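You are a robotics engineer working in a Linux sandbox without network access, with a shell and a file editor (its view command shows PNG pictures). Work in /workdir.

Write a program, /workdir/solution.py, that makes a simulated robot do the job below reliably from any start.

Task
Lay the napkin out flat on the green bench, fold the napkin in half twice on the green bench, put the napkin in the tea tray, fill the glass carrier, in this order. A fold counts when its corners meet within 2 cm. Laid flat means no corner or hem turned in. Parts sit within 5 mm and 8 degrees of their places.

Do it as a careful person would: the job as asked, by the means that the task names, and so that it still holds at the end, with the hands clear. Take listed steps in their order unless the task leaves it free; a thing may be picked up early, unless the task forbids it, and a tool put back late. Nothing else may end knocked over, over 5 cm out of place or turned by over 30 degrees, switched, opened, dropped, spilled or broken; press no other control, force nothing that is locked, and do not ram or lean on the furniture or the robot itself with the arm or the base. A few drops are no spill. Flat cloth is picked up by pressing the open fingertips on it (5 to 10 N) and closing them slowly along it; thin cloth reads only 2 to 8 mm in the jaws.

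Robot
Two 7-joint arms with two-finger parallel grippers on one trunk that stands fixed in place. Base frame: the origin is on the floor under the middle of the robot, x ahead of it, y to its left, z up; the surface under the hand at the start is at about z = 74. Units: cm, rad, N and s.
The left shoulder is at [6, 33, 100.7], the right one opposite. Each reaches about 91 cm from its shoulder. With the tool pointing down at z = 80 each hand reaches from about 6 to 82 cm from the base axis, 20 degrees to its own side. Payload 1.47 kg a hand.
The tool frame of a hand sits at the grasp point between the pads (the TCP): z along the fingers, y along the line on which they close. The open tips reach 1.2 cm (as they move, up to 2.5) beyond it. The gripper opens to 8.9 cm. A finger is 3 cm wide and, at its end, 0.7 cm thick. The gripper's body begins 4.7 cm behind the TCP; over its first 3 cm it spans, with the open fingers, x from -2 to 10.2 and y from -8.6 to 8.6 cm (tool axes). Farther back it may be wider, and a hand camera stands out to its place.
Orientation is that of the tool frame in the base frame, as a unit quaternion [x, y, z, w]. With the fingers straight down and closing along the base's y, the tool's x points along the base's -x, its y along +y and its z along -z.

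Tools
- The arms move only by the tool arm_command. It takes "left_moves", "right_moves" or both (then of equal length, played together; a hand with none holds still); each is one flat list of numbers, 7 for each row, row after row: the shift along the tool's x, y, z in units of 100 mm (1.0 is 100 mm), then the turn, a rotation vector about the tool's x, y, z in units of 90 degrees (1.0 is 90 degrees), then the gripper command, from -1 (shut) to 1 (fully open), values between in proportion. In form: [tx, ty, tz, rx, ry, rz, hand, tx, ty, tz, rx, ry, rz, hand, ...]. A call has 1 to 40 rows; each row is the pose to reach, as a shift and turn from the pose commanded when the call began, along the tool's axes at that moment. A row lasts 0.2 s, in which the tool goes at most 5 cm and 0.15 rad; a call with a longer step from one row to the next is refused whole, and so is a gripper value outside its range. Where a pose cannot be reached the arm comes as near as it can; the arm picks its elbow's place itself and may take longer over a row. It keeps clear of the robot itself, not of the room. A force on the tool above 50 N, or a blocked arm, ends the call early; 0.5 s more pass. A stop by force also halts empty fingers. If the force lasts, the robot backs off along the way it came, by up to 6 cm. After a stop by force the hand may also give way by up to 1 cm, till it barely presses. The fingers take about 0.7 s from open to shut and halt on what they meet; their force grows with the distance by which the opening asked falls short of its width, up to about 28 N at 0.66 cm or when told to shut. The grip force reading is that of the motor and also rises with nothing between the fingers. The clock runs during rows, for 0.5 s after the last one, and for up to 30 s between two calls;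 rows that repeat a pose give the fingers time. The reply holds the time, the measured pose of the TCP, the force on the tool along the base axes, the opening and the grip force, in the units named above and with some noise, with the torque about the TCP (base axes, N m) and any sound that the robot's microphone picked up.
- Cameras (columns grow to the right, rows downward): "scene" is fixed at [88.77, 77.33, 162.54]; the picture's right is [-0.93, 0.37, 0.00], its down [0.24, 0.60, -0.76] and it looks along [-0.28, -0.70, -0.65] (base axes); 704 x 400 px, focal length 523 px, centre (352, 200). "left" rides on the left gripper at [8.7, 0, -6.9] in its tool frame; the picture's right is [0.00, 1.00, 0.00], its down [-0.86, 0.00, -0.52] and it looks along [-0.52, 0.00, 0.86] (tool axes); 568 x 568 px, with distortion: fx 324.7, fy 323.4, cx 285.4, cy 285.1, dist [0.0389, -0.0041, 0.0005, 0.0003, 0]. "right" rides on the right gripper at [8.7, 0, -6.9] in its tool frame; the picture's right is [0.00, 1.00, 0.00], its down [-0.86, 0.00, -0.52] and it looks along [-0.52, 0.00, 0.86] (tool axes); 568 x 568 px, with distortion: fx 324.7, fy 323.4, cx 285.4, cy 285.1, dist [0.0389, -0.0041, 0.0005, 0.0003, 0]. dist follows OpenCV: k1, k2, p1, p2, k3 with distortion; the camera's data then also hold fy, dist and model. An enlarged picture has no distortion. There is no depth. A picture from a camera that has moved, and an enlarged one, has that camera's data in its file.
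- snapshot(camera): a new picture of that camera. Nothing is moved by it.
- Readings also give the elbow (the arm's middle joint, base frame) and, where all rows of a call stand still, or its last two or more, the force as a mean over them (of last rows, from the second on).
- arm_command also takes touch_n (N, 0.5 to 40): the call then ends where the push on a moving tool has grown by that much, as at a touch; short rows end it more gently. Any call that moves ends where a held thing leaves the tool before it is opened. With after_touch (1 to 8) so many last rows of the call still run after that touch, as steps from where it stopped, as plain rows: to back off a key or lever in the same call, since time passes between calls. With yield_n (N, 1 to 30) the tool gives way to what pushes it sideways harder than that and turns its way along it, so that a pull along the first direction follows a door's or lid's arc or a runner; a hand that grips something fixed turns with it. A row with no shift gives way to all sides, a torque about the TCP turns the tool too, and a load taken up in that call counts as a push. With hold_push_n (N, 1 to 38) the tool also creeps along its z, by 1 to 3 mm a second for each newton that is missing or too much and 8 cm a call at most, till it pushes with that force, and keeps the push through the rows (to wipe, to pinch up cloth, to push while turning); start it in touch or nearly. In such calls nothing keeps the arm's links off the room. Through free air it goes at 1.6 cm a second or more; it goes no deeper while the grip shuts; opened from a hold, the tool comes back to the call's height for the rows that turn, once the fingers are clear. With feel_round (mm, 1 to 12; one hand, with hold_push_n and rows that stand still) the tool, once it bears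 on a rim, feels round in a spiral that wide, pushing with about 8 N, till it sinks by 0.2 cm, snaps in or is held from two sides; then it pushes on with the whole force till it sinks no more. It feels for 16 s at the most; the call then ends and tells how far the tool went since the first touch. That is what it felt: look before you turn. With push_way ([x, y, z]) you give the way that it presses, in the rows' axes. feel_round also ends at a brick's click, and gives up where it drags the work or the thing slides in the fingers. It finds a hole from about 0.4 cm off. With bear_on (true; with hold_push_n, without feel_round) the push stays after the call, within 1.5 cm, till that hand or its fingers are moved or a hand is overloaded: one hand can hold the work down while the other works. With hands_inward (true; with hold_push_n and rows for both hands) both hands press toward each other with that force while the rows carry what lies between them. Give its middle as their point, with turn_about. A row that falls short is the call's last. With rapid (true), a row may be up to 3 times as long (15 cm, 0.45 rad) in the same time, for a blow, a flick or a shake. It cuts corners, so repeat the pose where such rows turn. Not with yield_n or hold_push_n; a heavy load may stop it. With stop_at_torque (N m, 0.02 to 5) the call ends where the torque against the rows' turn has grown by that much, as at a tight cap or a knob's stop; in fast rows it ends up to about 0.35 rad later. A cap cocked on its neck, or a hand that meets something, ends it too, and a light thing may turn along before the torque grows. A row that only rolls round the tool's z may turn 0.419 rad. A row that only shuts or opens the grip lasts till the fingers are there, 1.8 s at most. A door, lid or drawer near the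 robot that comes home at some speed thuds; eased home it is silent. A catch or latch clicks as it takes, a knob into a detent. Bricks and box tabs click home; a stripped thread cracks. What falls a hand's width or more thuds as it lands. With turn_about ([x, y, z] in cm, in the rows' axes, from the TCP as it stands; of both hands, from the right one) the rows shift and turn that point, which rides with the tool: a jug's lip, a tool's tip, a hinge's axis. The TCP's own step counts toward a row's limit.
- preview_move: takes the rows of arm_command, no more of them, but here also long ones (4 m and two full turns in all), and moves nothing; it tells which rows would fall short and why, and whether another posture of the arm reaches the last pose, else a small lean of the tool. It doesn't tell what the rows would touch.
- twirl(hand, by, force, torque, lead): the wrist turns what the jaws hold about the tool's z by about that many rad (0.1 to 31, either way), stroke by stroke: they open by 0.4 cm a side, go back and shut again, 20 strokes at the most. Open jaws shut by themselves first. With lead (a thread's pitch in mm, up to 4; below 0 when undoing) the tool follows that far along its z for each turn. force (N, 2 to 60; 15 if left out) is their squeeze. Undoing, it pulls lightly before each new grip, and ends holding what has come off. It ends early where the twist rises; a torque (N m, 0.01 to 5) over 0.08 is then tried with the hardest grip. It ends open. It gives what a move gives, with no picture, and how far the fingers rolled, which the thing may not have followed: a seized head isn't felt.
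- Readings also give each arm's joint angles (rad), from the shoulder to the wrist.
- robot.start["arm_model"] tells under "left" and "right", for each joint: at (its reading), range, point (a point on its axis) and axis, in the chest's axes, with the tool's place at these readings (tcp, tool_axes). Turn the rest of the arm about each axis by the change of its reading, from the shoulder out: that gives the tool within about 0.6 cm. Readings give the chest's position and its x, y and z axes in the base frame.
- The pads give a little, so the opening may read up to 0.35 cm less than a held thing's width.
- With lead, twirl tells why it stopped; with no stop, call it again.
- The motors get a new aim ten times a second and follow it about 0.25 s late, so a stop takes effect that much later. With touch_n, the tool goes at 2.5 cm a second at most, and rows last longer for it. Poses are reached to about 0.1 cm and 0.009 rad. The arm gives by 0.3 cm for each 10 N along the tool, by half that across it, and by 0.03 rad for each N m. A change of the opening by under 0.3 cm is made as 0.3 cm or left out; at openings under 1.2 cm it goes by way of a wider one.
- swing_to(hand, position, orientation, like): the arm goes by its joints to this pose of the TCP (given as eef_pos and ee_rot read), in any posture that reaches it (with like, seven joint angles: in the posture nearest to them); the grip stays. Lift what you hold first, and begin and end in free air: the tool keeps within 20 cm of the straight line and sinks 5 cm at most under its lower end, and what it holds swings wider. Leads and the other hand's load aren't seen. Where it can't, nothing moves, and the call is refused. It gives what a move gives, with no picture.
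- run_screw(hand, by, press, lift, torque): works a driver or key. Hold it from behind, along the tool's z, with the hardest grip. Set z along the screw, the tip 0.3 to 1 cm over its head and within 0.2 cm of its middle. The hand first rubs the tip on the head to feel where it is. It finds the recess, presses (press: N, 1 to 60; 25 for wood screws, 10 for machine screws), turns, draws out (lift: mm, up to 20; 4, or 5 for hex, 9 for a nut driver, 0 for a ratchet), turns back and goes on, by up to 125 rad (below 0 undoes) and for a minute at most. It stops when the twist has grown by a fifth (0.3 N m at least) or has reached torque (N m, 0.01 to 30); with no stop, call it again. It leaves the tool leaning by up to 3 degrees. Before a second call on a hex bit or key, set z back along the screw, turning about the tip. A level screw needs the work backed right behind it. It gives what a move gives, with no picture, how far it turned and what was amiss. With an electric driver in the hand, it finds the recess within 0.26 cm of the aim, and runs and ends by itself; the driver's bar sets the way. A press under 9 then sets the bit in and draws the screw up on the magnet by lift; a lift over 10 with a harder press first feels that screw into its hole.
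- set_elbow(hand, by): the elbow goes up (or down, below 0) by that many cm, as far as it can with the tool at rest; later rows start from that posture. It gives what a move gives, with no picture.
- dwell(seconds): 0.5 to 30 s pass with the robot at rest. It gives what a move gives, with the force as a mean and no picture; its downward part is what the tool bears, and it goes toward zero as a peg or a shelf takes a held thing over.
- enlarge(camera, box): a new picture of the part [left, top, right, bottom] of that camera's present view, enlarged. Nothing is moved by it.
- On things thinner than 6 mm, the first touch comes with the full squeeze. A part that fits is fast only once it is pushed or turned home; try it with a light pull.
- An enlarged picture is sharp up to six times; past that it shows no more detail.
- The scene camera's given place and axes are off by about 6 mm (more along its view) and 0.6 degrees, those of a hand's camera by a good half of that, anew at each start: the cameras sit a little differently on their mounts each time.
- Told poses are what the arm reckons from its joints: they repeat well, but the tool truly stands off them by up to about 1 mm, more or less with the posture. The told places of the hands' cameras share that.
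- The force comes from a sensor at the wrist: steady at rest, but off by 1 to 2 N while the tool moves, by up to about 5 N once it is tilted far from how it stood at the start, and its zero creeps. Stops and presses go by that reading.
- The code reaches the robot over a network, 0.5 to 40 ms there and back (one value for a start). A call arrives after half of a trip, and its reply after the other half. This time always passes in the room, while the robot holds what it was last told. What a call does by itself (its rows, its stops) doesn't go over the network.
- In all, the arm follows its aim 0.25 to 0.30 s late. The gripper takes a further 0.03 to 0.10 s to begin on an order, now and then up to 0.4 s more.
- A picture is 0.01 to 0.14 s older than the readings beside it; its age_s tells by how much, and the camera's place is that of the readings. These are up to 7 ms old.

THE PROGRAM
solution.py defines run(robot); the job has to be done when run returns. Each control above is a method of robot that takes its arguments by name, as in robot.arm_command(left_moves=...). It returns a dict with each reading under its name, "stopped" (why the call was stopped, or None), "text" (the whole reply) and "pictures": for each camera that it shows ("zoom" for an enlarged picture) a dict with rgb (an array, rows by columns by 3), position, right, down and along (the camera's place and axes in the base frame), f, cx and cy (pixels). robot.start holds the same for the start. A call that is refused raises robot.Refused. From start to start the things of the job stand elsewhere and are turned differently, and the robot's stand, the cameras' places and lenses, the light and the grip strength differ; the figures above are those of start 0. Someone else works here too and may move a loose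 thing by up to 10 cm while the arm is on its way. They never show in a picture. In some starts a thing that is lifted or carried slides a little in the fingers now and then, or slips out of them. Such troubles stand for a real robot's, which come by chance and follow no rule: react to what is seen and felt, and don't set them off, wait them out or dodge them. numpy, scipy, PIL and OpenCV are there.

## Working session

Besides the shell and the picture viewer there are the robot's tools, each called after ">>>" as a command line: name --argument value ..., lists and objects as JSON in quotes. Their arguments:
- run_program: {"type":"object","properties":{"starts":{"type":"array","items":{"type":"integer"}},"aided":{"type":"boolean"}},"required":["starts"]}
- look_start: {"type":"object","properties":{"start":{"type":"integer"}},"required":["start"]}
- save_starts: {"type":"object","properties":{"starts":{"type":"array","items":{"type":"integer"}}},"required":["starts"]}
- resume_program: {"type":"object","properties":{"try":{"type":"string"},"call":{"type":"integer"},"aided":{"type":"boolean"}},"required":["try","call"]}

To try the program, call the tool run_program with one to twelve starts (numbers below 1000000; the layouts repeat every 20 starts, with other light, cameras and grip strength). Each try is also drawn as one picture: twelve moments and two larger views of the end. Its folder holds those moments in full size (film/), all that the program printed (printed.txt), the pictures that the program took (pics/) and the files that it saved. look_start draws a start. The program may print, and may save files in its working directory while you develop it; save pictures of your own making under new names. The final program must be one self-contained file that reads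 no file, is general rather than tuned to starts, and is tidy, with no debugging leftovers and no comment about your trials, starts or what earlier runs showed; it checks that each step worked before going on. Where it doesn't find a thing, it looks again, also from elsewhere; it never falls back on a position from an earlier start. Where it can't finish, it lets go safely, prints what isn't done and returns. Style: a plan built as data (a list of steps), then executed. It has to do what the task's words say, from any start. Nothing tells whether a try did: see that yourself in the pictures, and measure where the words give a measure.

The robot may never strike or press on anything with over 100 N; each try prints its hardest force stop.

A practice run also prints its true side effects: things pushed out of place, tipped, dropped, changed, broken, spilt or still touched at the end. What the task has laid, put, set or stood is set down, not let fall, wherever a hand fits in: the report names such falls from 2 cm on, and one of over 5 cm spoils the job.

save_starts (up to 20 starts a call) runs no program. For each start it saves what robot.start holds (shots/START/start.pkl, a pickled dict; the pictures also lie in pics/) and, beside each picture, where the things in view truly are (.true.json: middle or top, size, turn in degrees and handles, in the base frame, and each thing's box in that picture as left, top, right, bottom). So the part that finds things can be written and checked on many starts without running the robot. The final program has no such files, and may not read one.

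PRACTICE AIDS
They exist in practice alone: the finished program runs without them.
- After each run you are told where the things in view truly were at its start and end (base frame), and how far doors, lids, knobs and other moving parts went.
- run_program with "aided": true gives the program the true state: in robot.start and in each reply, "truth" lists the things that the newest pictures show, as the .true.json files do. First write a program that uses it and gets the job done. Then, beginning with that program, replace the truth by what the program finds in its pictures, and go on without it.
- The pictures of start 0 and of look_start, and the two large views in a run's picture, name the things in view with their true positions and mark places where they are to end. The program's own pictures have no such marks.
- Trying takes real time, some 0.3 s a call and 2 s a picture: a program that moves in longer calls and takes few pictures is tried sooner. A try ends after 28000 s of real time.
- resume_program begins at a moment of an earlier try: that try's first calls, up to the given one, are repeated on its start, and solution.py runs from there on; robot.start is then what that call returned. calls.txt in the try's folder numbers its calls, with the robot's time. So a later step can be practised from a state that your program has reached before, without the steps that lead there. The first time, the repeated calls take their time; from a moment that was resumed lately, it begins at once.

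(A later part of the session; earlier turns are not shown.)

```bash
cd /workdir && cat parts/p3_cloth.py
```

```text
# ---------------------------------------------------------------- the napkin in a picture
@dataclass(eq=False)
class Tip:
    """A place on the napkin's outline where a hand could pinch it."""
    xy: np.ndarray
    hems: tuple             # headings of the outline from there, the anticlockwise one first
    cramped: tuple = (0, 0)  # for each hem, how far the outline strays from it where a pinch would be
    match: float = 0.0      # how well the checks there fit a corner of the napkin
    stripes: tuple = (0, 0)  # for each hem of that corner, 1 if it carries a stripe
    missing: float = None   # at a spread napkin's corner, how far the cloth stays short of it

    @property
    def is_corner(self):
        return self.match > 0.78

    @property
    def doubt(self):
        """0 for a clean corner of the napkin, more for one that is rumpled or turned in."""
        return min(4.0, 15 * max(0.0, 0.93 - self.match)) + 2 * max(0.0, (self.missing or 0.0) - 0.5)

    @property
    def opening(self):
        return (self.hems[1] - self.hems[0]) % 360

    @property
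    def outward(self):
        return self.hems[0] + self.opening / 2 + 180


@dataclass
class Weave:
    """Tells where the points of a smooth layer of the napkin lie, from the crossings of its stripes."""
    fit: RBFInterpolator
    found: np.ndarray       # the crossings that were found, in cm along the stripes
    origin: np.ndarray = None

    @property
    def is_complete(self):
        return len(self.found) >= 95 and np.allclose(np.ptp(self.found, axis=0), 9 * CHECK)

    @property
    def margins(self):
        """With the origin in the napkin's middle: how far its far and left hems lie beyond their last stripes."""
        return self.origin + NAPKIN / 2 - self.found.max(0)

    def at(self, points):
        """The places of points, given in cm along the stripes from the origin, ahead and to the left."""
        return self.fit(self.origin + np.reshape(points, (-1, 2))).reshape(np.shape(points))


class Cloth:
    """The napkin as one map shows it: its mask, outline and tips."""

    def __init__(self, chart, front=0.0):
        self.chart = chart
        warm = (chart.blur(chart.pale, 0.08) > 0.065) & (chart.blur(chart.red - chart.blue, 0.08) > 0.04)
        red = chart.blur(chart.red, 0.15)
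        dots = (red > 0.34) & (red - chart.blur(red, 1.0) > 0.08) & (chart.light > -1.2) & chart.seen
        mask = warm & (chart.light > -1.1) & chart.seen & (chart.grid[..., 0] > front)
        mask = ndimage.binary_opening(mask & (chart.distance(dots) < 4.0), iterations=2)
        self.mask = largest_patch(mask, dots)
        self.area = self.mask.sum() * chart.cell ** 2
        self.found = self.area > 25 and dots[self.mask].mean() > 0.02
        if self.found:
            self.centre = chart.grid[self.mask].mean(0)
            self.outline = chart.outline(self.mask)
            fingers = (chart.light < -0.9) & (chart.blur(chart.blue - chart.red, 0.2) < 0.25)
            hidden = np.pad(~chart.seen[1:-1, 1:-1], 1, constant_values=True)
            hidden |= ndimage.binary_opening(fingers & ~self.mask, iterations=round(0.6 / chart.cell))
            self.whole = chart.distance(hidden)[self.mask].min() > 0.4

    def tips(self):
        """The pointed places of the outline."""
        line = self.outline
        ahead, behind = np.roll(line, -16, 0) - line, np.roll(line, 16, 0) - line
        angle = (heading(behind) - heading(ahead)) % 360
        sharpest = angle == ndimage.minimum_filter1d(angle, 21, mode="wrap")
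        return [self.tip(index) for index in np.flatnonzero(sharpest & (angle < 140))]

    def edges(self):
        """Places all along the outline."""
        return [self.plain_tip(index) for index in range(0, len(self.outline), 30)]

    def corners(self):
        """Where the hems of a spread-out napkin meet or would meet, anticlockwise from near left."""
        line, tips, corners = self.outline, self.tips(), []
        box = cv2.boxPoints(cv2.minAreaRect(line.astype(np.float32)))
        for way in sorted(heading(box - box.mean(0)), key=lambda way: (way - 90) % 360):
            index = (line @ unit(way)).argmax()
            arms = [line[(index + side * np.arange(45, 125)) % len(line)] for side in (1, -1)]
            ways = np.array([arm[40:].mean(0) - arm[:40].mean(0) for arm in arms])
            point = crossing(arms[0].mean(0), ways[0], arms[1].mean(0), ways[1])
            tip = min(tips, key=lambda tip: norm(tip.xy - point) - 2 * tip.match, default=None)
            missing = max(0.0, (point - line[index]) @ unit(way))
            if tip is None or (not tip.is_corner and missing > 1.0) or norm(tip.xy - point) > 3:
                tip = self.plain_tip(norm(line - point).argmin())
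            if tip.match < 0.85 and missing < 1.6:
                tip = replace(tip, xy=point, cramped=(0, 0))
            hems = tip.hems if tip.match > 0.9 else tuple(heading(ways))
            corners.append(replace(tip, hems=hems, missing=missing))
        return corners

    def checks(self, way, inset=0.0):
        """The checks of the top layer, followed outward from the middle; None if they are not regular."""
        red = self.chart.blur(self.chart.red, 0.3)
        peaks = (red == ndimage.maximum_filter(red, round(2.2 / self.chart.cell))) & (red > 0.3)
        dots = cKDTree(self.chart.grid[peaks & (self.chart.distance(~self.mask) > inset)])
        if dots.n < 12:
            return None
        steps = CHECK * np.mgrid[-6:7, -6:7].reshape(2, -1).T
        places = dots.data[dots.query(self.centre)[1]] + steps @ unit(self.frame(way)[1] + np.array([0, 90]))
        for ring in (1, 2, 3, 4, 5, 6, 6, 6):
            gap, index = dots.query(places)
            near = (gap < 1.1) & (np.abs(steps).max(1) < (ring + 0.5) * CHECK)
            if near.sum() < 7:
                return None
            fit = RBFInterpolator(steps[near], dots.data[index[near]], smoothing=5)
            places = fit(steps)
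        return Weave(fit, steps[near])

    @cached_property
    def weave(self):
        """The weave of a spread-out napkin, with the origin in its middle; None if it is not all in sight."""
        weave = self.checks(0)
        if weave is None or not weave.is_complete:
            return None
        # Of two opposite hems, one carries a stripe.
        middles = square((weave.found.min(0) + weave.found.max(0)) / 2, 0, (CHECK - STRIPE) / 2)
        return replace(weave, origin=middles[norm(weave.fit(middles) - self.centre).argmin()])

    def top_layer(self, way, margins, size):
        """The weave of a folded napkin's top layer, with the origin in the corner ahead and to the left."""
        weave = self.checks(way, 1.8)
        if weave is None:
            return None
        middle = weave.found.mean(0)
        place = weave.fit(middle[None])[0]
        rough = middle + size - [self.depth(place, self.frame(way)[1] + turn) for turn in (180, 270)]
        return replace(weave, origin=rough + wrap(margins - rough, CHECK))

    def frame(self, way):
        """The middle, the turn (near to way) and the two sizes of the napkin, taken as a rectangle."""
        turn = way + wrap(cv2.minAreaRect(self.outline.astype(np.float32))[2] - way, 90)
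        axes = unit(turn + np.array([0, 90]))
        low, high = np.percentile(self.outline @ axes.T, (9, 91), axis=0)
        return (low + high) / 2 @ axes, turn, high - low

    def ends_of_side(self, way):
        """The two ends of that side of the napkin which faces a way, the right one first."""
        middle, turn, size = self.frame(way)
        axes, ends = unit(turn + np.array([0, 90])), []
        for side in (-1, 1):
            local = (self.outline - middle) @ axes.T * (1, side)
            short = size / 2 - local
            ahead, aside = (np.median(local[(np.abs(short[:, 1 - k] - 3.5) < 2) & (local[:, k] > 0), k]) for k in (0, 1))
            ends.append(middle + (ahead, side * aside) @ axes)
        return np.array(ends)

    def depth(self, point, way):
        """How far the outline lies from a point within it, going one way."""
        local = (self.outline - point) @ unit(way + np.array([0, 90])).T
        return np.median(local[(local[:, 0] > 0) & (np.abs(local[:, 1]) < 4), 0])

    def stray(self):
        """How far corners and hems lie from where the weave of a spread-out napkin puts them."""
        weave = self.weave if self.area > 0.95 * NAPKIN ** 2 else None
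        if weave is None:
            return np.inf
        corners = square(0, 0, NAPKIN / 2)
        stray = cKDTree(self.outline).query(weave.at(np.linspace(corners, np.roll(corners, 1, 0), 30)))[0]
        trace("   weave", len(weave.found), "area", self.area / NAPKIN ** 2, "corners", stray[0], "hems", stray[3:-3].max(0))  # DBG
        return stray.max()

    def plain_tip(self, index):
        """The tip at an outline point, with the ways that the outline takes from there."""
        line = self.outline
        arms = [line[(index + way * np.arange(4, 64)) % len(line)] - line[index] for way in (1, -1)]
        hems = [heading(arm[20:40].mean(0) - arm[:15].mean(0)) for arm in arms]
        return Tip(line[index], tuple(hems), tuple(np.abs(arm @ unit(hem + 90)).mean()
                                                    for arm, hem in zip(arms, hems)))

    def tip(self, index):
        """Fit the checks beside an outline point to each kind of corner that the napkin has."""
        line = self.outline
        arms = [line[(index + way * np.arange(4, 24)) % len(line)] for way in (1, -1)]
        ways = np.array([arm[10:].mean(0) - arm[:10].mean(0) for arm in arms])
        ways /= norm(ways)[:, None]
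        tip = self.plain_tip(index)
        if not 45 < (heading(ways[1]) - heading(ways[0])) % 360 < 130:
            return tip
        point = crossing(arms[0].mean(0), ways[0], arms[1].mean(0), ways[1])
        if norm(point - tip.xy) < 0.6:
            tip.xy = point
        steps = np.arange(0.2, 3.9, 0.2)
        u, v = (axis.ravel() for axis in np.meshgrid(steps, steps))
        u, v = u[u + v < 6.0], v[u + v < 6.0]
        sides = [np.array([scale * unit(heading(way) + turn) for scale in (0.78, 0.9, 1.0, 1.08)
                           for turn in (-8, 0, 8)]) for way in ways]
        points = (tip.xy + u[:, None] * sides[0][:, None, None]
                  + v[:, None] * sides[1][None, :, None]).reshape(-1, len(u), 2)
        tone = np.interp(self.chart.sample(self.chart.red, points), (0.15, 0.31, 0.6), (0, 1, 2))
        tone -= tone.mean(1, keepdims=True)
        for first, second in itertools.product((0, 1), repeat=2):
            pattern = stripe_share(u, first) + stripe_share(v, second)
            pattern -= pattern.mean()
            match = (tone @ pattern / (norm(tone) * norm(pattern) + 1e-9)).max()
            if match > tip.match:
                tip.match, tip.stripes = match, (second, first)
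        return tip


def stripe_share(distance, hem_is_striped):
    """1 on a stripe and 0 between stripes, at a distance from a hem."""
    middle = STRIPE / 2 if hem_is_striped else CHECK - STRIPE / 2
    return np.clip((STRIPE / 2 - np.abs(wrap(distance - middle, CHECK))) / 0.3 + 0.5, 0, 1)
```

```bash
cd /workdir && cat parts/p5_arms.py parts/p6_bench.py
```

```text
# ---------------------------------------------------------------- poses of a hand
@dataclass(frozen=True)
class Pose:
    """A hand's pose. The jaws close across yaw; lean is the way the fingers point off the vertical."""
    x: float
    y: float
    z: float
    yaw: float = 90.0
    lean_x: float = 0.0
    lean_y: float = 0.0
    grip: float = OPEN

    @property
    def xy(self):
        return np.array([self.x, self.y])

    @property
    def place(self):
        return np.array([self.x, self.y, self.z])

    @property
    def lean(self):
        return np.array([self.lean_x, self.lean_y])

    @cached_property
    def axes(self):
        tilt = cv2.Rodrigues(np.radians([self.lean_y, -self.lean_x, 0.0]))[0]
        cos, sin = unit(self.yaw)
        return tilt @ np.array([[-cos, -sin, 0], [-sin, cos, 0], [0, 0, -1]])

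    @property
    def tip(self):
        """The point between the fingertips."""
        return self.place + tip_length(self.grip) * self.axes[:, 2]

    @property
    def numbers(self):
        return np.array([self.x, self.y, self.z, self.yaw, self.lean_x, self.lean_y, self.grip])

    def but(self, xy=None, lean=None, **changes):
        if xy is not None:
            changes.update(x=xy[0], y=xy[1])
        if lean is not None:
            changes.update(lean_x=lean[0], lean_y=lean[1])
        return replace(self, **changes)

    def raised(self, height):
        return self.but(z=self.z + height)

    def over(self, height, surface=BENCH):
        """The same pose with the lowest point of the fingertips that high over a surface."""
        down = np.abs(self.axes[2])
        return self.but(z=surface + height + down @ [1.0, self.grip / 2 + 0.5, tip_length(self.grip)])

    def tip_at(self, xy):
        """The same pose with the point between the fingertips over xy."""
        return self.but(xy=xy - tip_length(self.grip) * self.axes[:2, 2])


def tip_length(grip):
    """How far the fingertips reach beyond the TCP."""
    return np.interp(grip, (0, 2, 4.5, 6, 7.5, OPEN), (2.55, 2.55, 2.4, 2.15, 1.75, 1.2))


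def wrist_of(hand, pose):
    along = pose.axes[:, 2]
    flange = pose.place - 24.7 * along
    across = SHOULDER[hand] - flange
    across = across - (across @ along) * along
    return flange + 7.6 * across / norm(across)


def bearing(hand, xy):
    return heading(xy - SHOULDER[hand][:2])


def elbow_of(hand, wrist):
    """The place of the elbow when it stands straight up between shoulder and wrist."""
    span = norm(wrist - SHOULDER[hand])
    way = (wrist - SHOULDER[hand]) / span
    up = np.array([0, 0, 1.0]) - way[2] * way
    along = np.clip((span ** 2 + 29.8 ** 2 - 35.1 ** 2) / (2 * span), -29.8, 29.8)
    return SHOULDER[hand] + along * way + math.sqrt(29.8 ** 2 - along ** 2) * up / norm(up)


def within_reach(hand, pose):
    """Whether the arm takes this pose: wrist bent, last joint inside its range, camera off the bench."""
    wrist = wrist_of(hand, pose)
    forearm = wrist - elbow_of(hand, wrist)
    return (14 < norm(wrist - SHOULDER[hand]) < 62.7 and forearm @ pose.axes[:, 2] < 0.9 * norm(forearm)
            and norm((wrist - SHOULDER[hand])[:2]) > 10 and norm(pose.xy - SHOULDER[hand][:2]) > 24
            and 22 < pose.yaw - bearing(hand, pose.xy) < 338
            and pose.z + pose.axes[2] @ (10.9, 0, -6.3) > BENCH + 1.8)


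def leant_to_reach(hand, pose):
    """The pose with as much outward lean added as the arm needs to reach it."""
    for extra in range(0, 60, 2):
        leant = pose.but(lean=pose.lean + extra * unit(bearing(hand, pose.xy)))
        if norm(wrist_of(hand, leant) - SHOULDER[hand]) < 61.5 or norm(leant.lean) > 52:
            break
    return leant


def tips_pose(hand, xy, height, yaw, grip=0.0, lean=(0, 0)):
    """The pose that has the fingertips this high over xy, leaning outward if the reach asks for it."""
    for extra in range(0, 60, 2):
        pose = Pose(0, 0, 0, yaw, *(lean + extra * unit(bearing(hand, xy))), grip).over(height).tip_at(xy)
        if norm(wrist_of(hand, pose) - SHOULDER[hand]) < 61.5 or norm(pose.lean) > 52:
            break
    return pose


def hand_points(pose):
    """Points that fill the shape of the fingers, the gripper and its camera."""
    half, tip = pose.grip / 2, tip_length(pose.grip)
    flare = 5.0 + 0.8 * half
    boxes = [((-2.3, 2.3), (-flare, flare), (-8, -4.4)), ((-3.7, 3.7), (-5.2, 5.2), (-15, -8)),
             ((-5.6, -3.7), (-2.5, 2.5), (-12, -7.7)), ((7.4, 10.9), (-1.5, 1.5), (-10, -6.3)),
             ((3.7, 9), (0, 0), (-12, -12))]
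    for side in (-1, 1):
        boxes += [((-1.5, 1.5), (side * half, side * (half + 0.7)), (tip - 0.8, tip)),
                  ((-1.5, 1.5), (side * half, side * (half + 1.4)), (-1.5, tip - 0.8)),
                  ((-1.8, 1.8), (side * half, side * (half + 3.0)), (-4.4, -2.5))]
    points = [np.stack(np.meshgrid(*[np.linspace(a, b, 1 + math.ceil(abs(b - a) / 1.6)) for a, b in box]), -1)
              for box in boxes]
    return pose.place + np.vstack([box.reshape(-1, 3) for box in points]) @ pose.axes.T


def arm_points(hand, pose):
    """Points along the middle of the wrist and the forearm, with the elbow up."""
    wrist = wrist_of(hand, pose)
    stem = pose.place - np.arange(16, 29, 3)[:, None] * pose.axes[:, 2]
    return np.vstack([stem, np.linspace(wrist, elbow_of(hand, wrist), 12)])


def gap_between(poses):
    """The least distance between the two arms."""
    parts = [[(hand_points(poses[hand]), 0.3), (arm_points(hand, poses[hand]), 5.0)] for hand in HANDS]
    return min(cKDTree(a).query(b)[0].min() - ra - rb for (a, ra), (b, rb) in itertools.product(*parts))


def leant_apart(poses):
    """Poses with the wrists leant to their own sides, as far as is needed to keep the arms apart."""
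    for extra in range(0, 36, 4):
        leant = {hand: leant_to_reach(hand, pose.but(lean_y=pose.lean_y - extra * SIDE[hand]))
                 for hand, pose in poses.items()}
        if len(poses) < 2 or gap_between(leant) > 6:
            break
    return leant


def clearance(pose, posts):
    """The least distance of a hand from upright cylinders, given as rows (x, y, radius, top)."""
    points = hand_points(pose)[:, None]
    beside, above = norm(points[..., :2] - posts[:, :2]) - posts[:, 2], points[..., 2] - posts[:, 3]
    outside = np.hypot(np.maximum(beside, 0), np.maximum(above, 0))
    return (outside + np.minimum(np.maximum(beside, above), 0)).min(initial=99.0)


# ---------------------------------------------------------------- moving the arms
class Arms:
    """Moves both arms through poses and keeps their newest readings."""

    def __init__(self, robot):
        self.robot, self.reading = robot, robot.start
        self.grip = {hand: self.width(hand) if robot.start[hand + "_gripper_force"] < 8 else 0.0
                     for hand in HANDS}
        self.mounts = {hand: np.zeros(6) for hand in HANDS}
        self.aside = {"left": 36.0, "right": -45.0}     # y at which an idle hand waits

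    def width(self, hand):
        return self.reading[hand + "_gripper_width"]

    def holds(self, hand):
        """Whether a hand is shut on something."""
        return self.grip[hand] == 0 and self.width(hand) > 0.07

    def force(self, hand):
        return np.array(self.reading[hand + "_wrist_force"])

    def pose(self, hand):
        place = np.array(self.reading[hand + "_eef_pos"], float)
        axes = Rotation.from_quat(self.reading[hand + "_ee_rot"]).as_matrix()
        lean = axes[:2, 2] / np.sinc(np.arccos(np.clip(-axes[2, 2], -1, 1)) / np.pi) * 180 / np.pi
        yaw = -heading((Pose(0, 0, 0, 0, *lean).axes.T @ axes)[:2, 0])
        roll = np.degrees(self.reading[hand + "_joint angles"][6]) * SIDE[hand]
        rough = bearing(hand, place[:2]) + 180 + roll
        return Pose(*place, rough + wrap(yaw - rough), *lean, self.grip[hand])

    def look(self, hand):
        return View(self.robot.snapshot(camera=hand)["pictures"][hand], self.mounts[hand])

    def move(self, *stops, step=4.5, fast=False, **options):
        """Go through stops, each a dict of poses by hand, with "step" for its own cm per row.

        Returns why the move was stopped, or None.
        """
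        now = {hand: self.pose(hand).numbers for hand in HANDS if any(hand in stop for stop in stops)}
        rows = []
        for stop in stops:
            goal = {hand: stop[hand].numbers if hand in stop else now[hand] for hand in now}
            count = stop.get("rows", 1)
            for hand in now:
                change = goal[hand] - now[hand]
                count = max(count, math.ceil(norm(change[:3]) / stop.get("step", 9.0 if fast else step)),
                            math.ceil(norm(change[3:6]) / (20 if fast else 7.5)))
            rows += [{hand: Pose(*(now[hand] + (goal[hand] - now[hand]) * (k + 1) / count)) for hand in now}
                     for k in range(count)]
            now = goal
        while rows:
            count = 1
            while count < min(len(rows), 40) and all(
                    np.abs(pose.numbers - rows[0][hand].numbers)[3:6].sum() < 150
                    for hand, pose in rows[count].items()):
                count += 1
            part, rows = rows[:count], rows[count:]
            moves = {hand + "_moves": [number for row in part for number in self.row(hand, row[hand])]
                     for hand in now}
            try:
                self.reading = self.robot.arm_command(**moves, **options, **({"rapid": True} if fast else {}))
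            except self.robot.Refused as refusal:
                trace("refused", refusal)  # DBG
                return str(refusal)
            trace_move(self, part[-1])  # DBG
            self.grip.update({hand: pose.grip for hand, pose in part[-1].items()})
            if self.reading["stopped"]:
                return self.reading["stopped"]
            if "out of reach" in self.reading["text"]:
                return "out of reach"
        return None

    def row(self, hand, goal):
        """A pose as a row of arm_command."""
        now = self.pose(hand)
        turn = Rotation.from_matrix(now.axes.T @ goal.axes).as_rotvec()
        numbers = [*((goal.place - now.place) @ now.axes / 10), *(turn / (np.pi / 2)),
                   np.clip(2 * goal.grip / OPEN - 1, -1, 1)]
        return [float(number) for number in numbers]

    def arrived(self, poses, slack=0.5):
        return all(norm(self.pose(hand).place - pose.place) < slack
                   and norm((self.pose(hand).numbers - pose.numbers)[3:6]) < 4 for hand, pose in poses.items())

    def untwist(self, hand):
        """Swing an arm whose joints have drifted back to the posture with the elbow straight up."""
        joints = self.reading[hand + "_joint angles"]
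        if self.holds(hand) or abs(joints[2]) < 0.7 and abs(joints[4]) < 1.4 and joints[5] > 0:
            return
        pose, side = self.pose(hand), SIDE[hand]
        way = bearing(hand, pose.xy)
        pose = pose.but(z=max(pose.z, CLEAR + 4), yaw=np.clip(pose.yaw, way + 40, way + 320))
        pose = leant_to_reach(hand, pose)
        like = np.radians([-side * way, 0, 0, 120, 0, 70, side * (pose.yaw - way - 180)])
        try:
            self.reading = self.robot.swing_to(hand=hand, position=pose.place.tolist(), like=like.tolist(),
                                               orientation=Rotation.from_matrix(pose.axes).as_quat().tolist())
            trace_move(self, {hand: pose})  # DBG
        except self.robot.Refused as refusal:
            trace("refused swing", refusal)  # DBG
            return

    def least_gap(self, *stops):
        """The least distance between the arms on the way through stops."""
        now, gaps = {hand: self.pose(hand) for hand in HANDS}, []
        for stop in stops:
            goal = {**now, **stop}
            gaps += [gap_between({hand: Pose(*between(now[hand].numbers, goal[hand].numbers, share))
                                  for hand in HANDS}) for share in np.linspace(0, 1, 7)[1:]]
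            now = goal
        return min(gaps)

    def route(self, poses):
        """Stops that lead to poses and keep the arms apart, by a bow to the side if need be; or None."""
        now = {hand: self.pose(hand) for hand in HANDS}
        need = min(5.0, gap_between(now), max(1.5, gap_between({**now, **poses}))) - 0.5
        for bow in (0, 8, 16):
            wide = [{hand: leant_to_reach(hand, ends[hand].but(y=ends[hand].y + bow * SIDE[hand]))
                     for hand in poses} for ends in (now, poses)]
            stops = wide * bool(bow) + [poses]
            if self.least_gap(*stops) > need:
                return stops
        trace("   no route", self.least_gap(poses), need)  # DBG
        return None

    def withdraw(self):
        """Raise both hands, after drawing the left one out from under the right arm if it is there."""
        left, right = (self.pose(hand) for hand in HANDS)

        def stops(aside):
            drawn = {"left": left.but(y=left.y + aside, z=left.z + aside / 4), "right": right.raised(aside / 2)}
            return drawn, {hand: leant_to_reach(hand, pose.but(z=CLEAR)) for hand, pose in drawn.items()}

        self.move(*max(map(stops, (0, 8, 16, 24)), key=lambda way: min(4.0, self.least_gap(*way))), step=4.0)

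    def park(self, hand):
        """Take a hand to the side, out of the other hand's way."""
        pose = Pose(38, self.aside[hand], CLEAR + 8, np.clip(self.pose(hand).yaw, 60, 270), grip=self.grip[hand])
        if norm(self.pose(hand).place - pose.place) > 2:
            self.travel({hand: pose}, make_way=False)

    def travel(self, poses, make_way=True):
        """Take hands to poses, over everything on the bench. Returns whether they got there."""
        high = poses
        if any(pose.z < CLEAR for pose in poses.values()):
            high = leant_apart({hand: pose.but(z=max(pose.z, CLEAR)) for hand, pose in poses.items()})
        for _ in range(2):
            low = {hand: self.pose(hand) for hand in poses if self.pose(hand).z < CLEAR - 0.5}
            if low:
                self.move(leant_apart({hand: pose.but(z=CLEAR) for hand, pose in low.items()}), fast=True)
            for hand in HANDS:
                if make_way and hand not in poses and not self.holds(hand) and self.least_gap(high, poses) < 12:
                    self.park(hand)
            for hand in poses:
                self.untwist(hand)
            stops = self.route(high)
            if stops is None:
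                return False
            if high != poses:
                stops += [high, {**poses, "step": 5.0}]
            if self.move(*stops, fast=True) is None and self.arrived(poses):
                return True
        return False


# ---------------------------------------------------------------- what stands where
class Bench:
    """Finds the things on the bench and remembers where they were last seen."""

    def __init__(self, arms):
        self.arms = arms
        self.napkin = self.tray = self.carrier = None
        self.glasses = []           # those that stand on the bench
        self.filled = set()         # the rings of the carrier that hold one
        self.front = 0.0            # x of the bench's front edge
        self.strays = []            # where the last view seemed to show a thing out of place
        self.known = False          # whether all this is up to date

    def posts(self, without=None):
        """Everything that a hand must keep clear of, as upright cylinders."""
        posts = [(*glass, GLASS_RADIUS, GLASS_RIM) for glass in self.glasses if glass is not without]
        posts += [(*ring, FLOOR_RADIUS, RING_HEIGHT + WIRE) for ring in ring_places(self.carrier)]
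        posts += [(*ring_places(self.carrier)[ring], GLASS_RADIUS, GLASS_RIM + SEAT) for ring in self.filled]
        posts.append((*self.carrier[:2], 1.5, HANDLE_TOP - 0.3))
        corners = square(self.tray[:2], self.tray[2], TRAY_HALF - 0.4)
        for a, b in zip(corners, np.roll(corners, 1, 0)):
            posts += [(*point, 0.55, TRAY_RIM) for point in np.linspace(a, b, 26)[1:-1]]
        return np.array(posts)

    def surface(self, xy):
        """The height of what lies under a place."""
        return TRAY_FLOOR if square_distance(xy, self.tray[:2], self.tray[2], TRAY_HALF) < 0 else BENCH

    def view_pose(self, hand, centre, height, yaw):
        """The pose, if any, that has the camera this high over a place and the fingers beside it."""
        for tilt in (16, 22, 10, 4):
            pose = Pose(0, 0, 0, yaw, *(-tilt * unit(yaw)))
            eye = at_height(centre + 0.01 * height * (tilt - 16) * unit(yaw), BENCH + height)
            pose = Pose(*(eye - pose.axes @ CAMERA), yaw, *pose.lean)
            if within_reach(hand, pose):
                return pose
        return None

    def view(self, hand, centre, height, yaws):
        """Look down on a place, from the first of the yaws that the arm reaches, else from nearer."""
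        arms, other = self.arms, HANDS[hand == "left"]
        if not arms.holds(other) and norm(arms.pose(other).xy - centre) < 28:
            arms.park(other)
        for back, yaw in itertools.product(range(0, 30, 3), yaws):
            pose = self.view_pose(hand, centre - back * unit(bearing(hand, centre)), height, yaw)
            if pose is None or arms.holds(other) and gap_between({hand: pose, other: arms.pose(other)}) < 6:
                continue
            if arms.travel({hand: pose.but(grip=0.0) if arms.holds(hand) else pose}):
                return arms.look(hand)
        raise Failure("no view of the bench could be reached")

    def handy_yaws(self, hand, yaws=(90, 180, 270)):
        return sorted(yaws, key=lambda yaw: abs(yaw - self.arms.pose(hand).yaw))

    def survey(self):
        """Find everything from several sides, and from that the errors of the hands' cameras."""
        scene = View(self.arms.robot.start["pictures"]["scene"])
        middle = np.array([50.0, -15.0])
        cloth = Cloth(Map(scene, middle, 45, BENCH + 2, cell=0.25))
        self.napkin = cloth.centre if cloth.found else middle
        tray, carrier = find_tray(scene, middle, 70), find_carrier(scene, middle, 45)
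        tray = self.napkin - (0, 30) if tray is None else tray[:2]
        carrier = self.napkin + (0, 30) if carrier is None else carrier[:2]
        trace("scene", self.napkin, tray, carrier)  # DBG
        self.arms.aside["right"] = tray[1] - 4
        beside = np.array([(self.front_in(scene, self.napkin) + carrier[0]) / 2, carrier[1]])
        tour = [("left", beside, 36, 45), ("left", carrier, 24, 150), ("left", beside, 36, 260)]
        turns = self.handy_yaws("right", (70, 270))
        tour += [("right", tray, 42, turns[0]), ("right", (tray + self.napkin) / 2, 30, 180),
                 ("right", self.napkin + (0, 6), 45, turns[1])]
        search = [("left", np.array([x, y]), 45, 180) for x, y in ((33, 15), (33, 0), (58, 20), (58, 0))]
        search += [("right", np.array([x, y]), 45, 180) for x, y in ((45, -55), (58, -35), (45, -15))]
        views = []
        for count, (hand, centre, height, yaw) in enumerate(tour + search, 1):
            views.append((hand, self.view(hand, centre, height, [yaw, 180])))
            if count >= len(tour) and self.take_stock(views):
                self.known = True
                return
        raise Failure("the tray, the carrier or the glasses were not found")

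    def take_stock(self, views):
        """Calibrate the cameras on these views and note what they show. True if nothing is missing."""
        trays, carriers = ([find(view, view.place[:2], 35) for _, view in views] for find in (find_tray, find_carrier))
        trays, carriers = borne_out(trays), borne_out(carriers)
        if trays is None or carriers is None:
            return False
        self.arms.mounts = calibrate([(hand, view, landmarks(view, tray, carrier))
                                      for (hand, view), tray, carrier in zip(views, trays, carriers)])
        views = [View(view.picture, self.arms.mounts[hand]) for hand, view in views]
        trays, carriers = ([pose for view, rough in zip(views, roughs) if rough is not None
                            and (pose := find(view, rough[:2], 25)) is not None]
                           for find, roughs in ((find_tray, trays), (find_carrier, carriers)))
        if not trays or not carriers:
            return False
        self.tray = trays[0]
        self.note_carrier(carriers[0])
        seen = np.reshape([glass for view in views for glass in find_glasses(view, view.place[:2], 35)
                           if norm(glass - ring_places(self.carrier)).min() > 4.5], (-1, 2))
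        self.glasses = []
        for glass in seen:
            same = seen[norm(seen - glass) < 1]
            if len(same) > 1 and all(norm(glass - known) > 4 for known in self.glasses):
                self.glasses.append(same.mean(0))
        self.front = min(self.front_in(view, view.place[:2]) for view in views)
        trace("stock", self.arms.mounts, "rms %.3f" % calibrate.rms, self.tray, self.carrier, self.glasses, self.front)  # DBG
        return len(self.glasses) + len(self.filled) >= 4

    def front_in(self, view, near):
        """The least x at which a view shows the green bench."""
        chart = Map(view, near, 40, cell=0.5)
        green = ndimage.binary_opening(bare_bench(chart), iterations=2)
        return chart.grid[largest_patch(green, green)][:, 0].min(initial=near[0])

    def note_carrier(self, pose):
        """Note the carrier's pose, with its rings numbered as before. Returns whether it has stayed put."""
        old = pose if self.carrier is None else self.carrier
        self.carrier = np.array([*pose[:2], old[2] + wrap(pose[2] - old[2], 90)])
        return norm(ring_places(self.carrier) - ring_places(old)).max() < 2

    def shows_stray(self, view):
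        """Follow the tray in a view. Returns whether it seems to show a glass or the carrier in a new place."""
        near = view.place[:2]
        tray, carrier = find_tray(view, near), find_carrier(view, near, 35)
        if tray is not None and norm(tray[:2] - self.tray[:2]) > 0.6:
            trace("   tray now", tray, self.tray)  # DBG
            self.tray = tray
        known, before = np.vstack([*self.glasses, ring_places(self.carrier)]), self.strays
        # Seen aslant, the foot of a glass can pass for its mouth.
        self.strays = [glass for glass in find_glasses(view, near, 35)
                       if 1.5 + 0.2 * norm(glass - near) < norm(glass - known).min() < 12]
        if carrier is not None and 1.5 < norm(carrier[:2] - self.carrier[:2]) < 15:
            self.strays.append(carrier[:2])
        if self.strays: trace("   strays", self.strays, near)  # DBG
        if any(norm(place - other) < 1.5 for place in self.strays for other in before):
            raise Moved("a glass or the carrier has been moved")
        return bool(self.strays)

    def see_napkin(self, hand="right", whole=True, height=45.0, z=BENCH + 0.2):
        """The napkin as seen from above, whole if it can be."""
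        best = None
        for attempt, shift in enumerate([(0, 0), (0, 0), (8, 0), (-8, 0), (0, -20), (0, 20)]):
            order = np.roll(self.handy_yaws(hand), -attempt)
            view = self.view(hand, self.napkin + shift, height + 3 * min(attempt, 2), order)
            if self.shows_stray(view) and attempt == 0:
                continue
            cloth = Cloth(Map(view, view.place[:2], 40, z, cell=0.2))
            if cloth.found:
                self.napkin = (cloth.outline.min(0) + cloth.outline.max(0)) / 2
                cloth = Cloth(Map(view, self.napkin, 28, z), self.front + 1.5)
                trace_cloth(cloth)  # DBG
                if cloth.found and (cloth.whole or not whole):
                    return cloth
                if cloth.found and best is not None:
                    return max(best, cloth, key=lambda seen: seen.area)
                best = cloth if cloth.found else None
        raise Failure("the napkin was not found")

    def see_both_ways(self, height=42.0, z=BENCH + 0.2):
        """The napkin from above with the hand turned two opposite ways, so that the camera's errors cancel."""
        views = [self.view("right", self.napkin, height, [yaw]) for yaw in self.handy_yaws("right", (90, 270))]
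        cloths = [Cloth(Map(view, self.napkin, 26, z), self.front + 1.5) for view in views]
        if not all(cloth.found for cloth in cloths):
            raise Failure("the napkin is no longer where it lay")
        for cloth in cloths: trace_cloth(cloth, "both")  # DBG
        return cloths

    def free_spot(self):
        """The centre and turn at which the flat napkin has most room and is well in reach."""
        posts = self.posts()
        nearest = max(32.0, self.front + 3.0) + NAPKIN / 2
        margins = posts[:, 2] + 0.8 * (posts[:, 3] > TRAY_RIM)

        def merit(spot):
            room = (square_distance(posts[:, :2], spot[:2], spot[2], NAPKIN / 2) - margins).min()
            return min(room, 2 + 0.2 * (room - 2)) - 0.1 * (spot[0] - nearest) - 0.04 * abs(spot[2])

        spots = itertools.product(nearest + np.arange(0, 4, 1.5),
                                  np.arange(self.tray[1] + 24, self.tray[1] + 48, 0.25), range(-10, 11, 2))
        spot = max(map(np.array, spots), key=merit)
        return spot[:2], spot[2]
```

```bash
cd /workdir && cat parts/p7_pinch.py parts/p9_fold.py
```

```text
# ---------------------------------------------------------------- pinching cloth
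PINCH = 3.2                         # opening of the jaws for a pinch at a corner: a wider pleat turns the hem in
SPREAD = 0.6                        # the jaws open this much wider to draw the pleat flat again
ALONG, INSIDE = 2.2, 1.6            # the middle of that pinch: along one hem, and in from it
LEANS = sorted(range(-42, 43, 7), key=abs)


@dataclass(eq=False)
class Hold:
    """How a hand takes the napkin: its pose with the open fingertips on the cloth."""
    pose: Pose
    cost: float = 0.0
    tip: Tip = None
    way: float = None       # heading of the finger that moves; None if both close on the middle
    trail: float = 0.0      # how far the fingers lean back along the cloth as they lay it down

    @property
    def pleat(self):
        return (self.pose.grip + EXP["extra"] * (self.pose.grip > 6)) / 2

    def outward(self, pose):
        """The way in which the moving finger opens when the hand is at a pose."""
        return np.zeros(2) if self.way is None else unit(self.way + pose.yaw - self.pose.yaw)

    def with_jaws(self, pose, grip):
        """A pose with the jaws opened or shut."""
        return pose.but(xy=pose.xy + self.outward(pose) * (grip - pose.grip) / 2, grip=grip)

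    def carried_to(self, pose):
        """The hold after the shut hand has carried it to a pose."""
        turn, pose = pose.yaw - self.pose.yaw, self.with_jaws(pose, self.pose.grip)
        tip = replace(self.tip, xy=pose.tip[:2] + turned(self.tip.xy - self.pose.tip[:2], turn),
                      hems=tuple(hem + turn for hem in self.tip.hems))
        return Hold(pose, 0.0, tip, self.way + turn)


class Fingers:
    """Pinches pleats in the napkin, and lets them go again."""

    def __init__(self, arms, bench):
        self.arms, self.bench = arms, bench

    def pressing(self, hand, xy, yaw, grip, leans=LEANS, play=2.0):
        """The most upright hold, if any, with both fingertips on the bench or in the tray and room for the hand."""
        posts, holds, tray = self.bench.posts(), [], self.bench.tray
        fingers = xy + np.linspace(-0.5, 0.5, 5)[:, None] * (grip + 1.4) * unit(yaw + 90)
        outside = square_distance(fingers, tray[:2], tray[2], TRAY_HALF)
        if outside.min() < 0 and outside.max() > -1:
            return None
        yaw = bearing(hand, xy) + (yaw - bearing(hand, xy)) % 360
        for lean in leans:
            pose = Pose(0, 0, 0, yaw, *(lean * unit(yaw)), grip).over(0, self.bench.surface(xy)).tip_at(xy)
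            ends = [pose.but(xy=pose.xy + side * play * unit(yaw + 90)) for side in (1, -1)]
            if len(holds) < 3 and all(within_reach(hand, end) for end in ends + [pose.over(6)]):
                room = clearance(pose, posts)
                holds.append(Hold(pose, abs(lean) / 20 + 2 * max(0.0, 1.0 - room) if room > 0.25 else np.inf))
        best = min(holds, key=lambda hold: hold.cost, default=None)
        return best if best and np.isfinite(best.cost) else None

    def options(self, hand, tip):
        """The ways for a hand to pinch a tip, with the jaws closing along one of its hems."""
        holds, wider = [], 0.0 if tip.is_corner or tip.missing is not None else 1.3
        for side, turn in itertools.product((0, 1), (90, 270)):
            hem = tip.hems[side]
            xy = tip.xy + (ALONG + 0.8 * wider) * unit(hem) + INSIDE * unit(hem + 90 - 180 * side)
            hold = self.pressing(hand, xy, hem + 180 + turn, PINCH + wider)
            if hold:
                cost = hold.cost + abs(hold.pose.yaw - 150) / 400 + 2 * tip.cramped[side]
                holds.append(Hold(hold.pose, cost, tip, hem + 180))
        return holds

    def aim(self, hand, hold):
        """The hold corrected by a close look, or None if the cloth is no longer there."""
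        cloth = Cloth(Map(self.arms.look(hand), hold.tip.xy, 12, BENCH + 0.2, cell=0.06))
        trace_cloth(cloth, "aim", [hold.tip.xy, hold.pose.tip[:2]])  # DBG
        if not cloth.found:
            return None
        tips = [tip for tip in cloth.tips() if tip.is_corner
                and norm(tip.xy - hold.tip.xy) < (2.5 if tip.match > 0.9 else 1.2)]
        places = np.array([tip.xy for tip in tips]) if tips else cloth.outline
        shift = places[norm(places - hold.tip.xy).argmin()] - hold.tip.xy
        trace("   aim", hand, shift, [round(t.match, 2) for t in tips])  # DBG
        if norm(shift) > 2.5:
            return None
        if not tips:        # an edge that stands off the bench shows aside
            shift = shift * (0.0 if hold.tip.is_corner else 0.5)
        aimed = replace(hold, tip=replace(hold.tip, xy=hold.tip.xy + shift),
                        pose=hold.pose.but(xy=hold.pose.xy + shift))
        return aimed if clearance(aimed.pose, self.bench.posts()) > 0.15 else hold

    def approach(self, holds):
        """Bring the hands over their holds."""
        return self.arms.travel({hand: hold.pose.over(5.5) for hand, hold in holds.items()})

    def touch_down(self, poses, thickness=0.05):
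        """Set the fingertips on the cloth. Returns the poses that the hands then have, or None."""
        if self.arms.move({hand: pose.raised(1.4) for hand, pose in poses.items()},
                          {**{hand: pose.raised(thickness) for hand, pose in poses.items()}, "step": 0.5}):
            return None
        return {hand: self.arms.pose(hand) for hand in poses}

    def pinch(self, holds):
        """Press the fingertips on the cloth, close them and lift a little. Returns the holds that took."""
        arms, down = self.arms, self.touch_down({hand: hold.pose for hand, hold in holds.items()})
        if down:
            shut = {hand: holds[hand].with_jaws(pose, 0.0) for hand, pose in down.items()}
            arms.move({**down, "rows": 3}, {**shut, "rows": 4}, hold_push_n=7)
        arms.move({hand: arms.pose(hand).raised(2.5) for hand in holds}, step=1.5)
        trace("   lifted", [arms.width(h) for h in holds])  # DBG
        weak = {hand: arms.pose(hand).but(grip=2.0) for hand in holds if arms.holds(hand) and arms.width(hand) < 0.1}
        if weak:
            arms.move({**weak, "rows": 2})
        return self.still_held(holds)

    def rake(self, holds, grip):
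        """Press the open fingertips on the cloth and close them so far that it stands up between them."""
        arms, down = self.arms, self.touch_down({hand: hold.pose for hand, hold in holds.items()}, 0.25)
        if down:
            grips = [between(EXP["open2"], grip, share) for share in (0, 0, 0, 0.15, 0.3, 0.45, 0.6, 0.8, 1, 1)]
            arms.move(*({hand: holds[hand].with_jaws(pose, grip).raised(tip_length(grip) - tip_length(EXP["open2"]))
                         for hand, pose in down.items()} for grip in grips), hold_push_n=EXP["push2"])
            trace_gaps("   gathered %s" % [(arms.width(h), arms.force(h)[2]) for h in holds])  # DBG
            arms.move({hand: arms.pose(hand).raised(0.5 + 0.03 * arms.force(hand)[2]) for hand in holds})
        return down

    def gather(self, holds):
        """Pinch several layers at once. The jaws shut off the bench, or they would squeeze the lowest one out."""
        arms = self.arms
        if (not EXP["extra"] or self.rake(holds, OPEN - EXP["extra"])) and self.rake(holds, EXP["near"]):
            arms.move({hand: arms.pose(hand).but(grip=0.0).over(EXP["free2"]) for hand in holds})
            trace_gaps("   shut %s" % [arms.width(h) for h in holds])  # DBG
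        return self.still_held(holds)

    def still_held(self, holds):
        return {hand: hold for hand, hold in holds.items() if self.arms.holds(hand)}

    def iron(self, holds, pull=0.0):
        """Press the pleats on the bench and open the fingers on them, which draws them flat; then pull."""
        arms = self.arms
        arms.move({hand: arms.pose(hand).over(0.1, self.bench.surface(arms.pose(hand).tip[:2])) for hand in holds},
                  step=0.8)
        down = {hand: arms.pose(hand) for hand in holds}
        spread = {hand: hold.with_jaws(down[hand], hold.pose.grip + SPREAD).but(z=down[hand].z - 0.25)
                  for hand, hold in holds.items()}
        pulled = {hand: pose.but(xy=pose.xy + pull * holds[hand].outward(pose)) for hand, pose in spread.items()}
        arms.move({**down, "rows": 2}, {**spread, "rows": 4}, {**pulled, "step": 0.9}, hold_push_n=4)
        trace("   ironed", [(arms.pose(h).z, arms.force(h)) for h in holds])  # DBG
        arms.move({hand: arms.pose(hand).over(5) for hand in holds}, step=2.0)

    def stroke(self, strokes, push=4.0):
        """Press shut fingers on the cloth and slide it, each hand from one place to another."""
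        poses = {}
        for hand, (start, end) in strokes.items():
            holds = [self.pressing(hand, start, yaw, 0.0) for yaw in range(0, 360, 30)]
            holds = [hold for hold in holds if hold and clearance(hold.pose.tip_at(end), self.bench.posts()) > 0.25]
            if holds:
                poses[hand] = min(holds, key=lambda hold: hold.cost + abs(hold.pose.yaw - 150) / 100).pose
        trace("   stroke", {h: (strokes[h][1] - strokes[h][0], p.numbers[3:6]) for h, p in poses.items()})  # DBG
        arms = self.arms
        if poses and arms.travel({hand: pose.over(4) for hand, pose in poses.items()}):
            down = self.touch_down(poses)
            if down:
                arms.move({**down, "rows": 3}, {**{hand: pose.tip_at(strokes[hand][1]) for hand, pose in down.items()},
                                                "step": 0.8}, hold_push_n=push)
                trace("   stroked", [arms.force(h) for h in poses])  # DBG
            arms.move({hand: arms.pose(hand).raised(3) for hand in poses}, step=1.5)

    def give_up(self):
        """Lower whatever cloth is still held as far as there is room, and let it go."""
        arms, low = self.arms, {}
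        for hand in filter(arms.holds, HANDS):
            pose, posts = arms.pose(hand), self.bench.posts()
            low[hand] = next((pose.over(height) for height in (1, 3, 6, 10, 15)
                              if clearance(pose.over(height).but(grip=3), posts) > 1), pose)
        if low:
            arms.move(low, step=3.0)
            arms.move({**{hand: arms.pose(hand).but(grip=3.0) for hand in low}, "rows": 2})


# ---------------------------------------------------------------- folding the napkin and moving it
RUN = 23.0          # length of the drag that lays a fold down
FOLD_PINCH = 3.6    # opening of the jaws for the first fold; more layers take the widest


def are_workable(poses):
    return all(within_reach(*entry) for entry in poses.items()) and gap_between(poses) > 2.0


class Folder:
    """Folds the napkin by lifting it at its middle line and drawing it down with both halves trailing."""

    def __init__(self, arms, bench):
        self.arms, self.bench, self.fingers = arms, bench, Fingers(arms, bench)
        self.way = None             # heading from the napkin's middle to its newest fold

    def take(self, holds, pinch):
        if not self.fingers.approach(holds):
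            raise Failure("the hands did not get over the napkin")
        if len(pinch(holds)) < len(holds):
            raise Failure("the pinch did not take")

    def carry(self, *stops, step):
        if self.arms.move(*stops, step=step) or not all(self.arms.holds(hand) for hand in stops[0]):
            raise Failure("the napkin slipped from the fingers or caught on something")

    def drape_poses(self, holds, middle, way, height, trail=0.0):
        """The poses of two hands that hold a fold across a way, with its middle at a place and height."""
        left, right = (holds[hand].pose.tip[:2] for hand in HANDS)
        turn = wrap(way - 90 - heading(left - right), 180)
        half = (norm(left - right) / 2 + EXP["taut"]) * unit(heading(left - right) + turn)
        return {hand: tips_pose(hand, middle + SIDE[hand] * half, height, hold.pose.yaw + turn, 0.0,
                                turned(hold.pose.lean, turn) - trail * hold.trail * unit(way))
                for hand, hold in holds.items()}

    def runway(self, holds, wish, way, width):
        """The place nearest to a wish at which a drag along a way can end, with room for cloth and hands."""
        posts, pleat = self.bench.posts(), holds["left"].pleat
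        axes, best = unit(way + np.array([0, 90])), (np.inf, None)
        for shift in sorted(itertools.product(np.arange(-8, 9), np.arange(-3, 3.1, 0.5)), key=norm):
            end = wish + shift @ axes
            local = np.abs((posts[:, :2] - end) @ axes.T + ((RUN - pleat) / 2, 0)) - ((RUN + pleat) / 2 + 1, width / 2)
            room = (norm(np.maximum(local, 0)) + np.minimum(local.max(1), 0) - posts[:, 2]).min()
            cost = 0.2 * norm(shift) + max(0.0, 1.0 - room)
            if cost >= best[0]:
                continue
            low = [self.drape_poses(holds, end + ahead * unit(way), way, 0.4) for ahead in (-4, 0, pleat + 0.5)]
            room = min(clearance(pose.but(grip=3.0), posts) for stop in low for pose in stop.values())
            low.append(self.drape_poses(holds, end, way, 0.4, 1))
            room = min(room, *(clearance(pose, posts) for pose in low[-1].values()))
            cost += 4 * max(0.0, 0.9 - room)
            high = self.drape_poses(holds, end - RUN * unit(way), way, NAPKIN / 2 - pleat + 3)
            if cost < best[0] and room > 0.2 and all(map(are_workable, low + [high])):
                best = (cost, end)
        trace("   runway", best, wish)  # DBG
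        return best[1]

    def drape(self, holds, end, way):
        """Let the napkin hang from its pleats, then draw it down toward end, flat enough to sweep the hems back."""
        arms, pleat = self.arms, holds["left"].pleat
        left, right = (holds[hand].pose.tip[:2] for hand in HANDS)
        hang = NAPKIN / 2 - pleat
        swing = wrap(heading(left - right) + 90 - way, 180)
        self.carry(*(self.drape_poses(holds, between((left + right) / 2, end - RUN * unit(way), share),
                                      way + (1 - share) * swing, height)
                     for share, height in ((0, 7), (0.4, hang), (1, hang + 3))), step=3.5)
        arms.reading = arms.robot.dwell(seconds=1.0)
        trace_gaps("   hung way %.0f" % way)  # DBG
        self.carry(*(self.drape_poses(holds, end - rest * unit(way), way, height, trail) for rest, height, trail
                     in ((RUN - 1, hang + 1.2, 0), (12, hang - 2.3, 0), (2, 1.6, 1), (0, 0.4, 1))), step=2.0)
        trace_gaps("   landed")  # DBG
        self.lay_over(self.drape_poses(holds, end, way, 0.4), way, pleat)
        self.way, self.bench.napkin = way, end - (NAPKIN / 4 - pleat) * unit(way)

    def lay_over(self, poses, way, pleat):
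        """Open the jaws a little, push the standing pleats over forward and press them down."""
        def shifted(ahead, up):
            return {hand: tips_pose(hand, pose.tip[:2] + ahead * unit(way), 0.35 + up, pose.yaw, 3.0, pose.lean)
                    for hand, pose in poses.items()}

        ajar = {hand: self.arms.pose(hand).but(grip=1.6).over(0.3) for hand in HANDS}
        self.arms.move({**ajar, "rows": 3}, shifted(0, 0.1), shifted(0.5, 0.6 * pleat),
                       shifted(1.5 + 0.6 * pleat, 0.45 * pleat), shifted(1.5 + 0.7 * pleat, 0.1), step=0.9)
        self.arms.move(shifted(1.5 + 0.7 * pleat, 5.0))
        self.arms.withdraw()

    def fold_once(self):
        weaves = [cloth.weave for cloth in self.bench.see_both_ways()]
        weaves = [weave for weave in weaves if weave and weave.rows == (10, 10)]
        trace("   weaves", [(w.crossings, w.at((0, 0))) for w in weaves])  # DBG
        if not weaves:
            raise Failure("the napkin does not lie smooth")
        centre, turn = self.bench.free_spot()
        for inside in (2.5, 3.5, 4.5):
            holds = {}
            for hand in HANDS:
                points = [(ahead + EXP["shift1"], SIDE[hand] * (NAPKIN / 2 - inside)) for ahead in (-3, 0, 3)]
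                near, middle, far = np.mean([weave.at(points) for weave in weaves], 0)
                holds[hand] = self.fingers.pressing(hand, middle, heading(far - near) + 180 - 90 * SIDE[hand],
                                                    FOLD_PINCH, play=0.0)
            if None not in holds.values():
                end = self.runway(holds, centre - 14 * unit(turn), turn + 180, NAPKIN)
                if end is not None:
                    self.take(holds, self.fingers.pinch)
                    return self.drape(holds, end, turn + 180)
        raise Failure("there is no room for the first fold")

    def fold_again(self):
        cloths = self.bench.see_both_ways(36, BENCH + 0.4)
        dump_views("strip", cloths, self.way)  # DBG
        ends = np.mean([cloth.ends_of_side(self.way + 180) for cloth in cloths], 0)
        turn = heading(ends[1] - ends[0]) % 360 + 90 + EXP["skew2"]
        inside = ends.mean(0) + 8 * unit(turn) + EXP["shift2"] * unit(turn - 90 * EXP["dir2"])
        at_fold, at_hems = (inside + np.mean([cloth.depth(inside, way) for cloth in cloths]) * unit(way)
                            for way in (turn, turn + 180))
        trace("   sides", ends.tolist(), at_fold, at_hems, turn)  # DBG
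        for lean in (28, 31, 34):
            holds = {"left": self.fingers.pressing("left", at_fold - 2.4 * unit(turn), turn - 180, EXP["open2"], [lean], 0),
                     "right": self.fingers.pressing("right", at_hems + EXP["hem2"] * unit(turn), turn, EXP["open2"], [0], 0)}
            if None not in holds.values() and are_workable({hand: hold.pose for hand, hold in holds.items()}):
                middle = np.mean([hold.pose.tip[:2] for hold in holds.values()], 0)
                holds["right"].trail = EXP["trail2"]
                for hold in holds.values():
                    hold.way = turn - 90 if EXP["asym"] else None
                way = turn + 90 * EXP["dir2"]
                end = self.runway(holds, middle + 7 * unit(way), way, NAPKIN / 2 + 2)
                if end is not None:
                    self.take(holds, self.fingers.gather)
                    return self.drape(holds, end, way)
        raise Failure("there is no room for the second fold")

    def put_in_tray(self):
        """Gather the folded napkin beside its fold, draw it down into the tray and smooth it there."""
        arms, tray = self.arms, self.bench.tray
        cloths = self.bench.see_both_ways(32, BENCH + 0.6)
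        dump_views("stack", cloths, self.way)  # DBG
        middle, turn, size = (np.mean(values, 0) for values in zip(*(cloth.frame(self.way) for cloth in cloths)))
        offset = (size[0] / 2 - 1.6 - OPEN / 2) * unit(turn) + EXP["aside3"] * unit(turn + 90)
        hold = self.fingers.pressing("right", middle + offset, turn - 90, OPEN, play=0.0)
        if hold is None:
            raise Failure("there is no room to take the folded napkin")
        hold.way = turn     # the finger nearer to the corners stays where it is, so that they stay together
        self.take({"right": hold}, self.fingers.gather)
        swing = wrap(tray[2] - turn, 90)
        start, way = arms.pose("right"), turn + swing
        end = tray[:2] + turned(offset, swing) - OPEN / 2 * unit(way)

        def at(ahead, height, grip=0.0):
            return {"right": tips_pose("right", end + ahead * unit(way), TRAY_FLOOR - BENCH + height,
                                       hold.pose.yaw + swing, grip)}

        self.carry(*({"right": start.but(xy=start.xy - back * unit(turn)).over(height)}
                     for back, height in ((2, 4), (4, 10))), step=2.0)
        trace_gaps("   up")  # DBG
        self.carry(at(-9, 9.5), step=3.0)
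        self.carry(at(-4.5, 4.6), at(0, 0.8), step=1.0)
        trace_gaps("   landed")  # DBG
        arms.move(*({**at(grip / 2, height, grip), "rows": 2} for grip, height
                    in ((0, 0.55), (2.2, 0.3), (4.5, 0.15), (6.7, 0.1), (OPEN, 0.1), (OPEN, 0.1))))
        trace("   ironed", arms.force("right"), arms.pose("right").z)  # DBG
        arms.move(at(OPEN / 2, 5, OPEN), step=2.0)
        self.way, self.bench.napkin = way, tray[:2]

    def misfit(self, sizes, height, z):
        """By how much the napkin is larger or smaller than it would be if its edges met."""
        cloth = self.bench.see_napkin(height=height, z=z)
        trace_fold("fold1" if sizes[1] > 20 else "fold2" if z < BENCH + 0.8 else "tray", cloth, self.way)  # DBG
        return np.abs(cloth.frame(self.way)[2] - sizes).max()

    def check_strip(self):
        return "its edges do not meet" if self.misfit((17.0, 33.7), 36, BENCH + 0.4) > 1.3 else None

    def check_square(self):
        return "its edges do not meet" if self.misfit((17.2, 17.2), 30, BENCH + 0.6) > 1.5 else None

    def check_in_tray(self):
        return "its edges do not meet" if self.misfit((16.8, 17.2), 30, TRAY_FLOOR + 0.6) > 2.0 else None
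```

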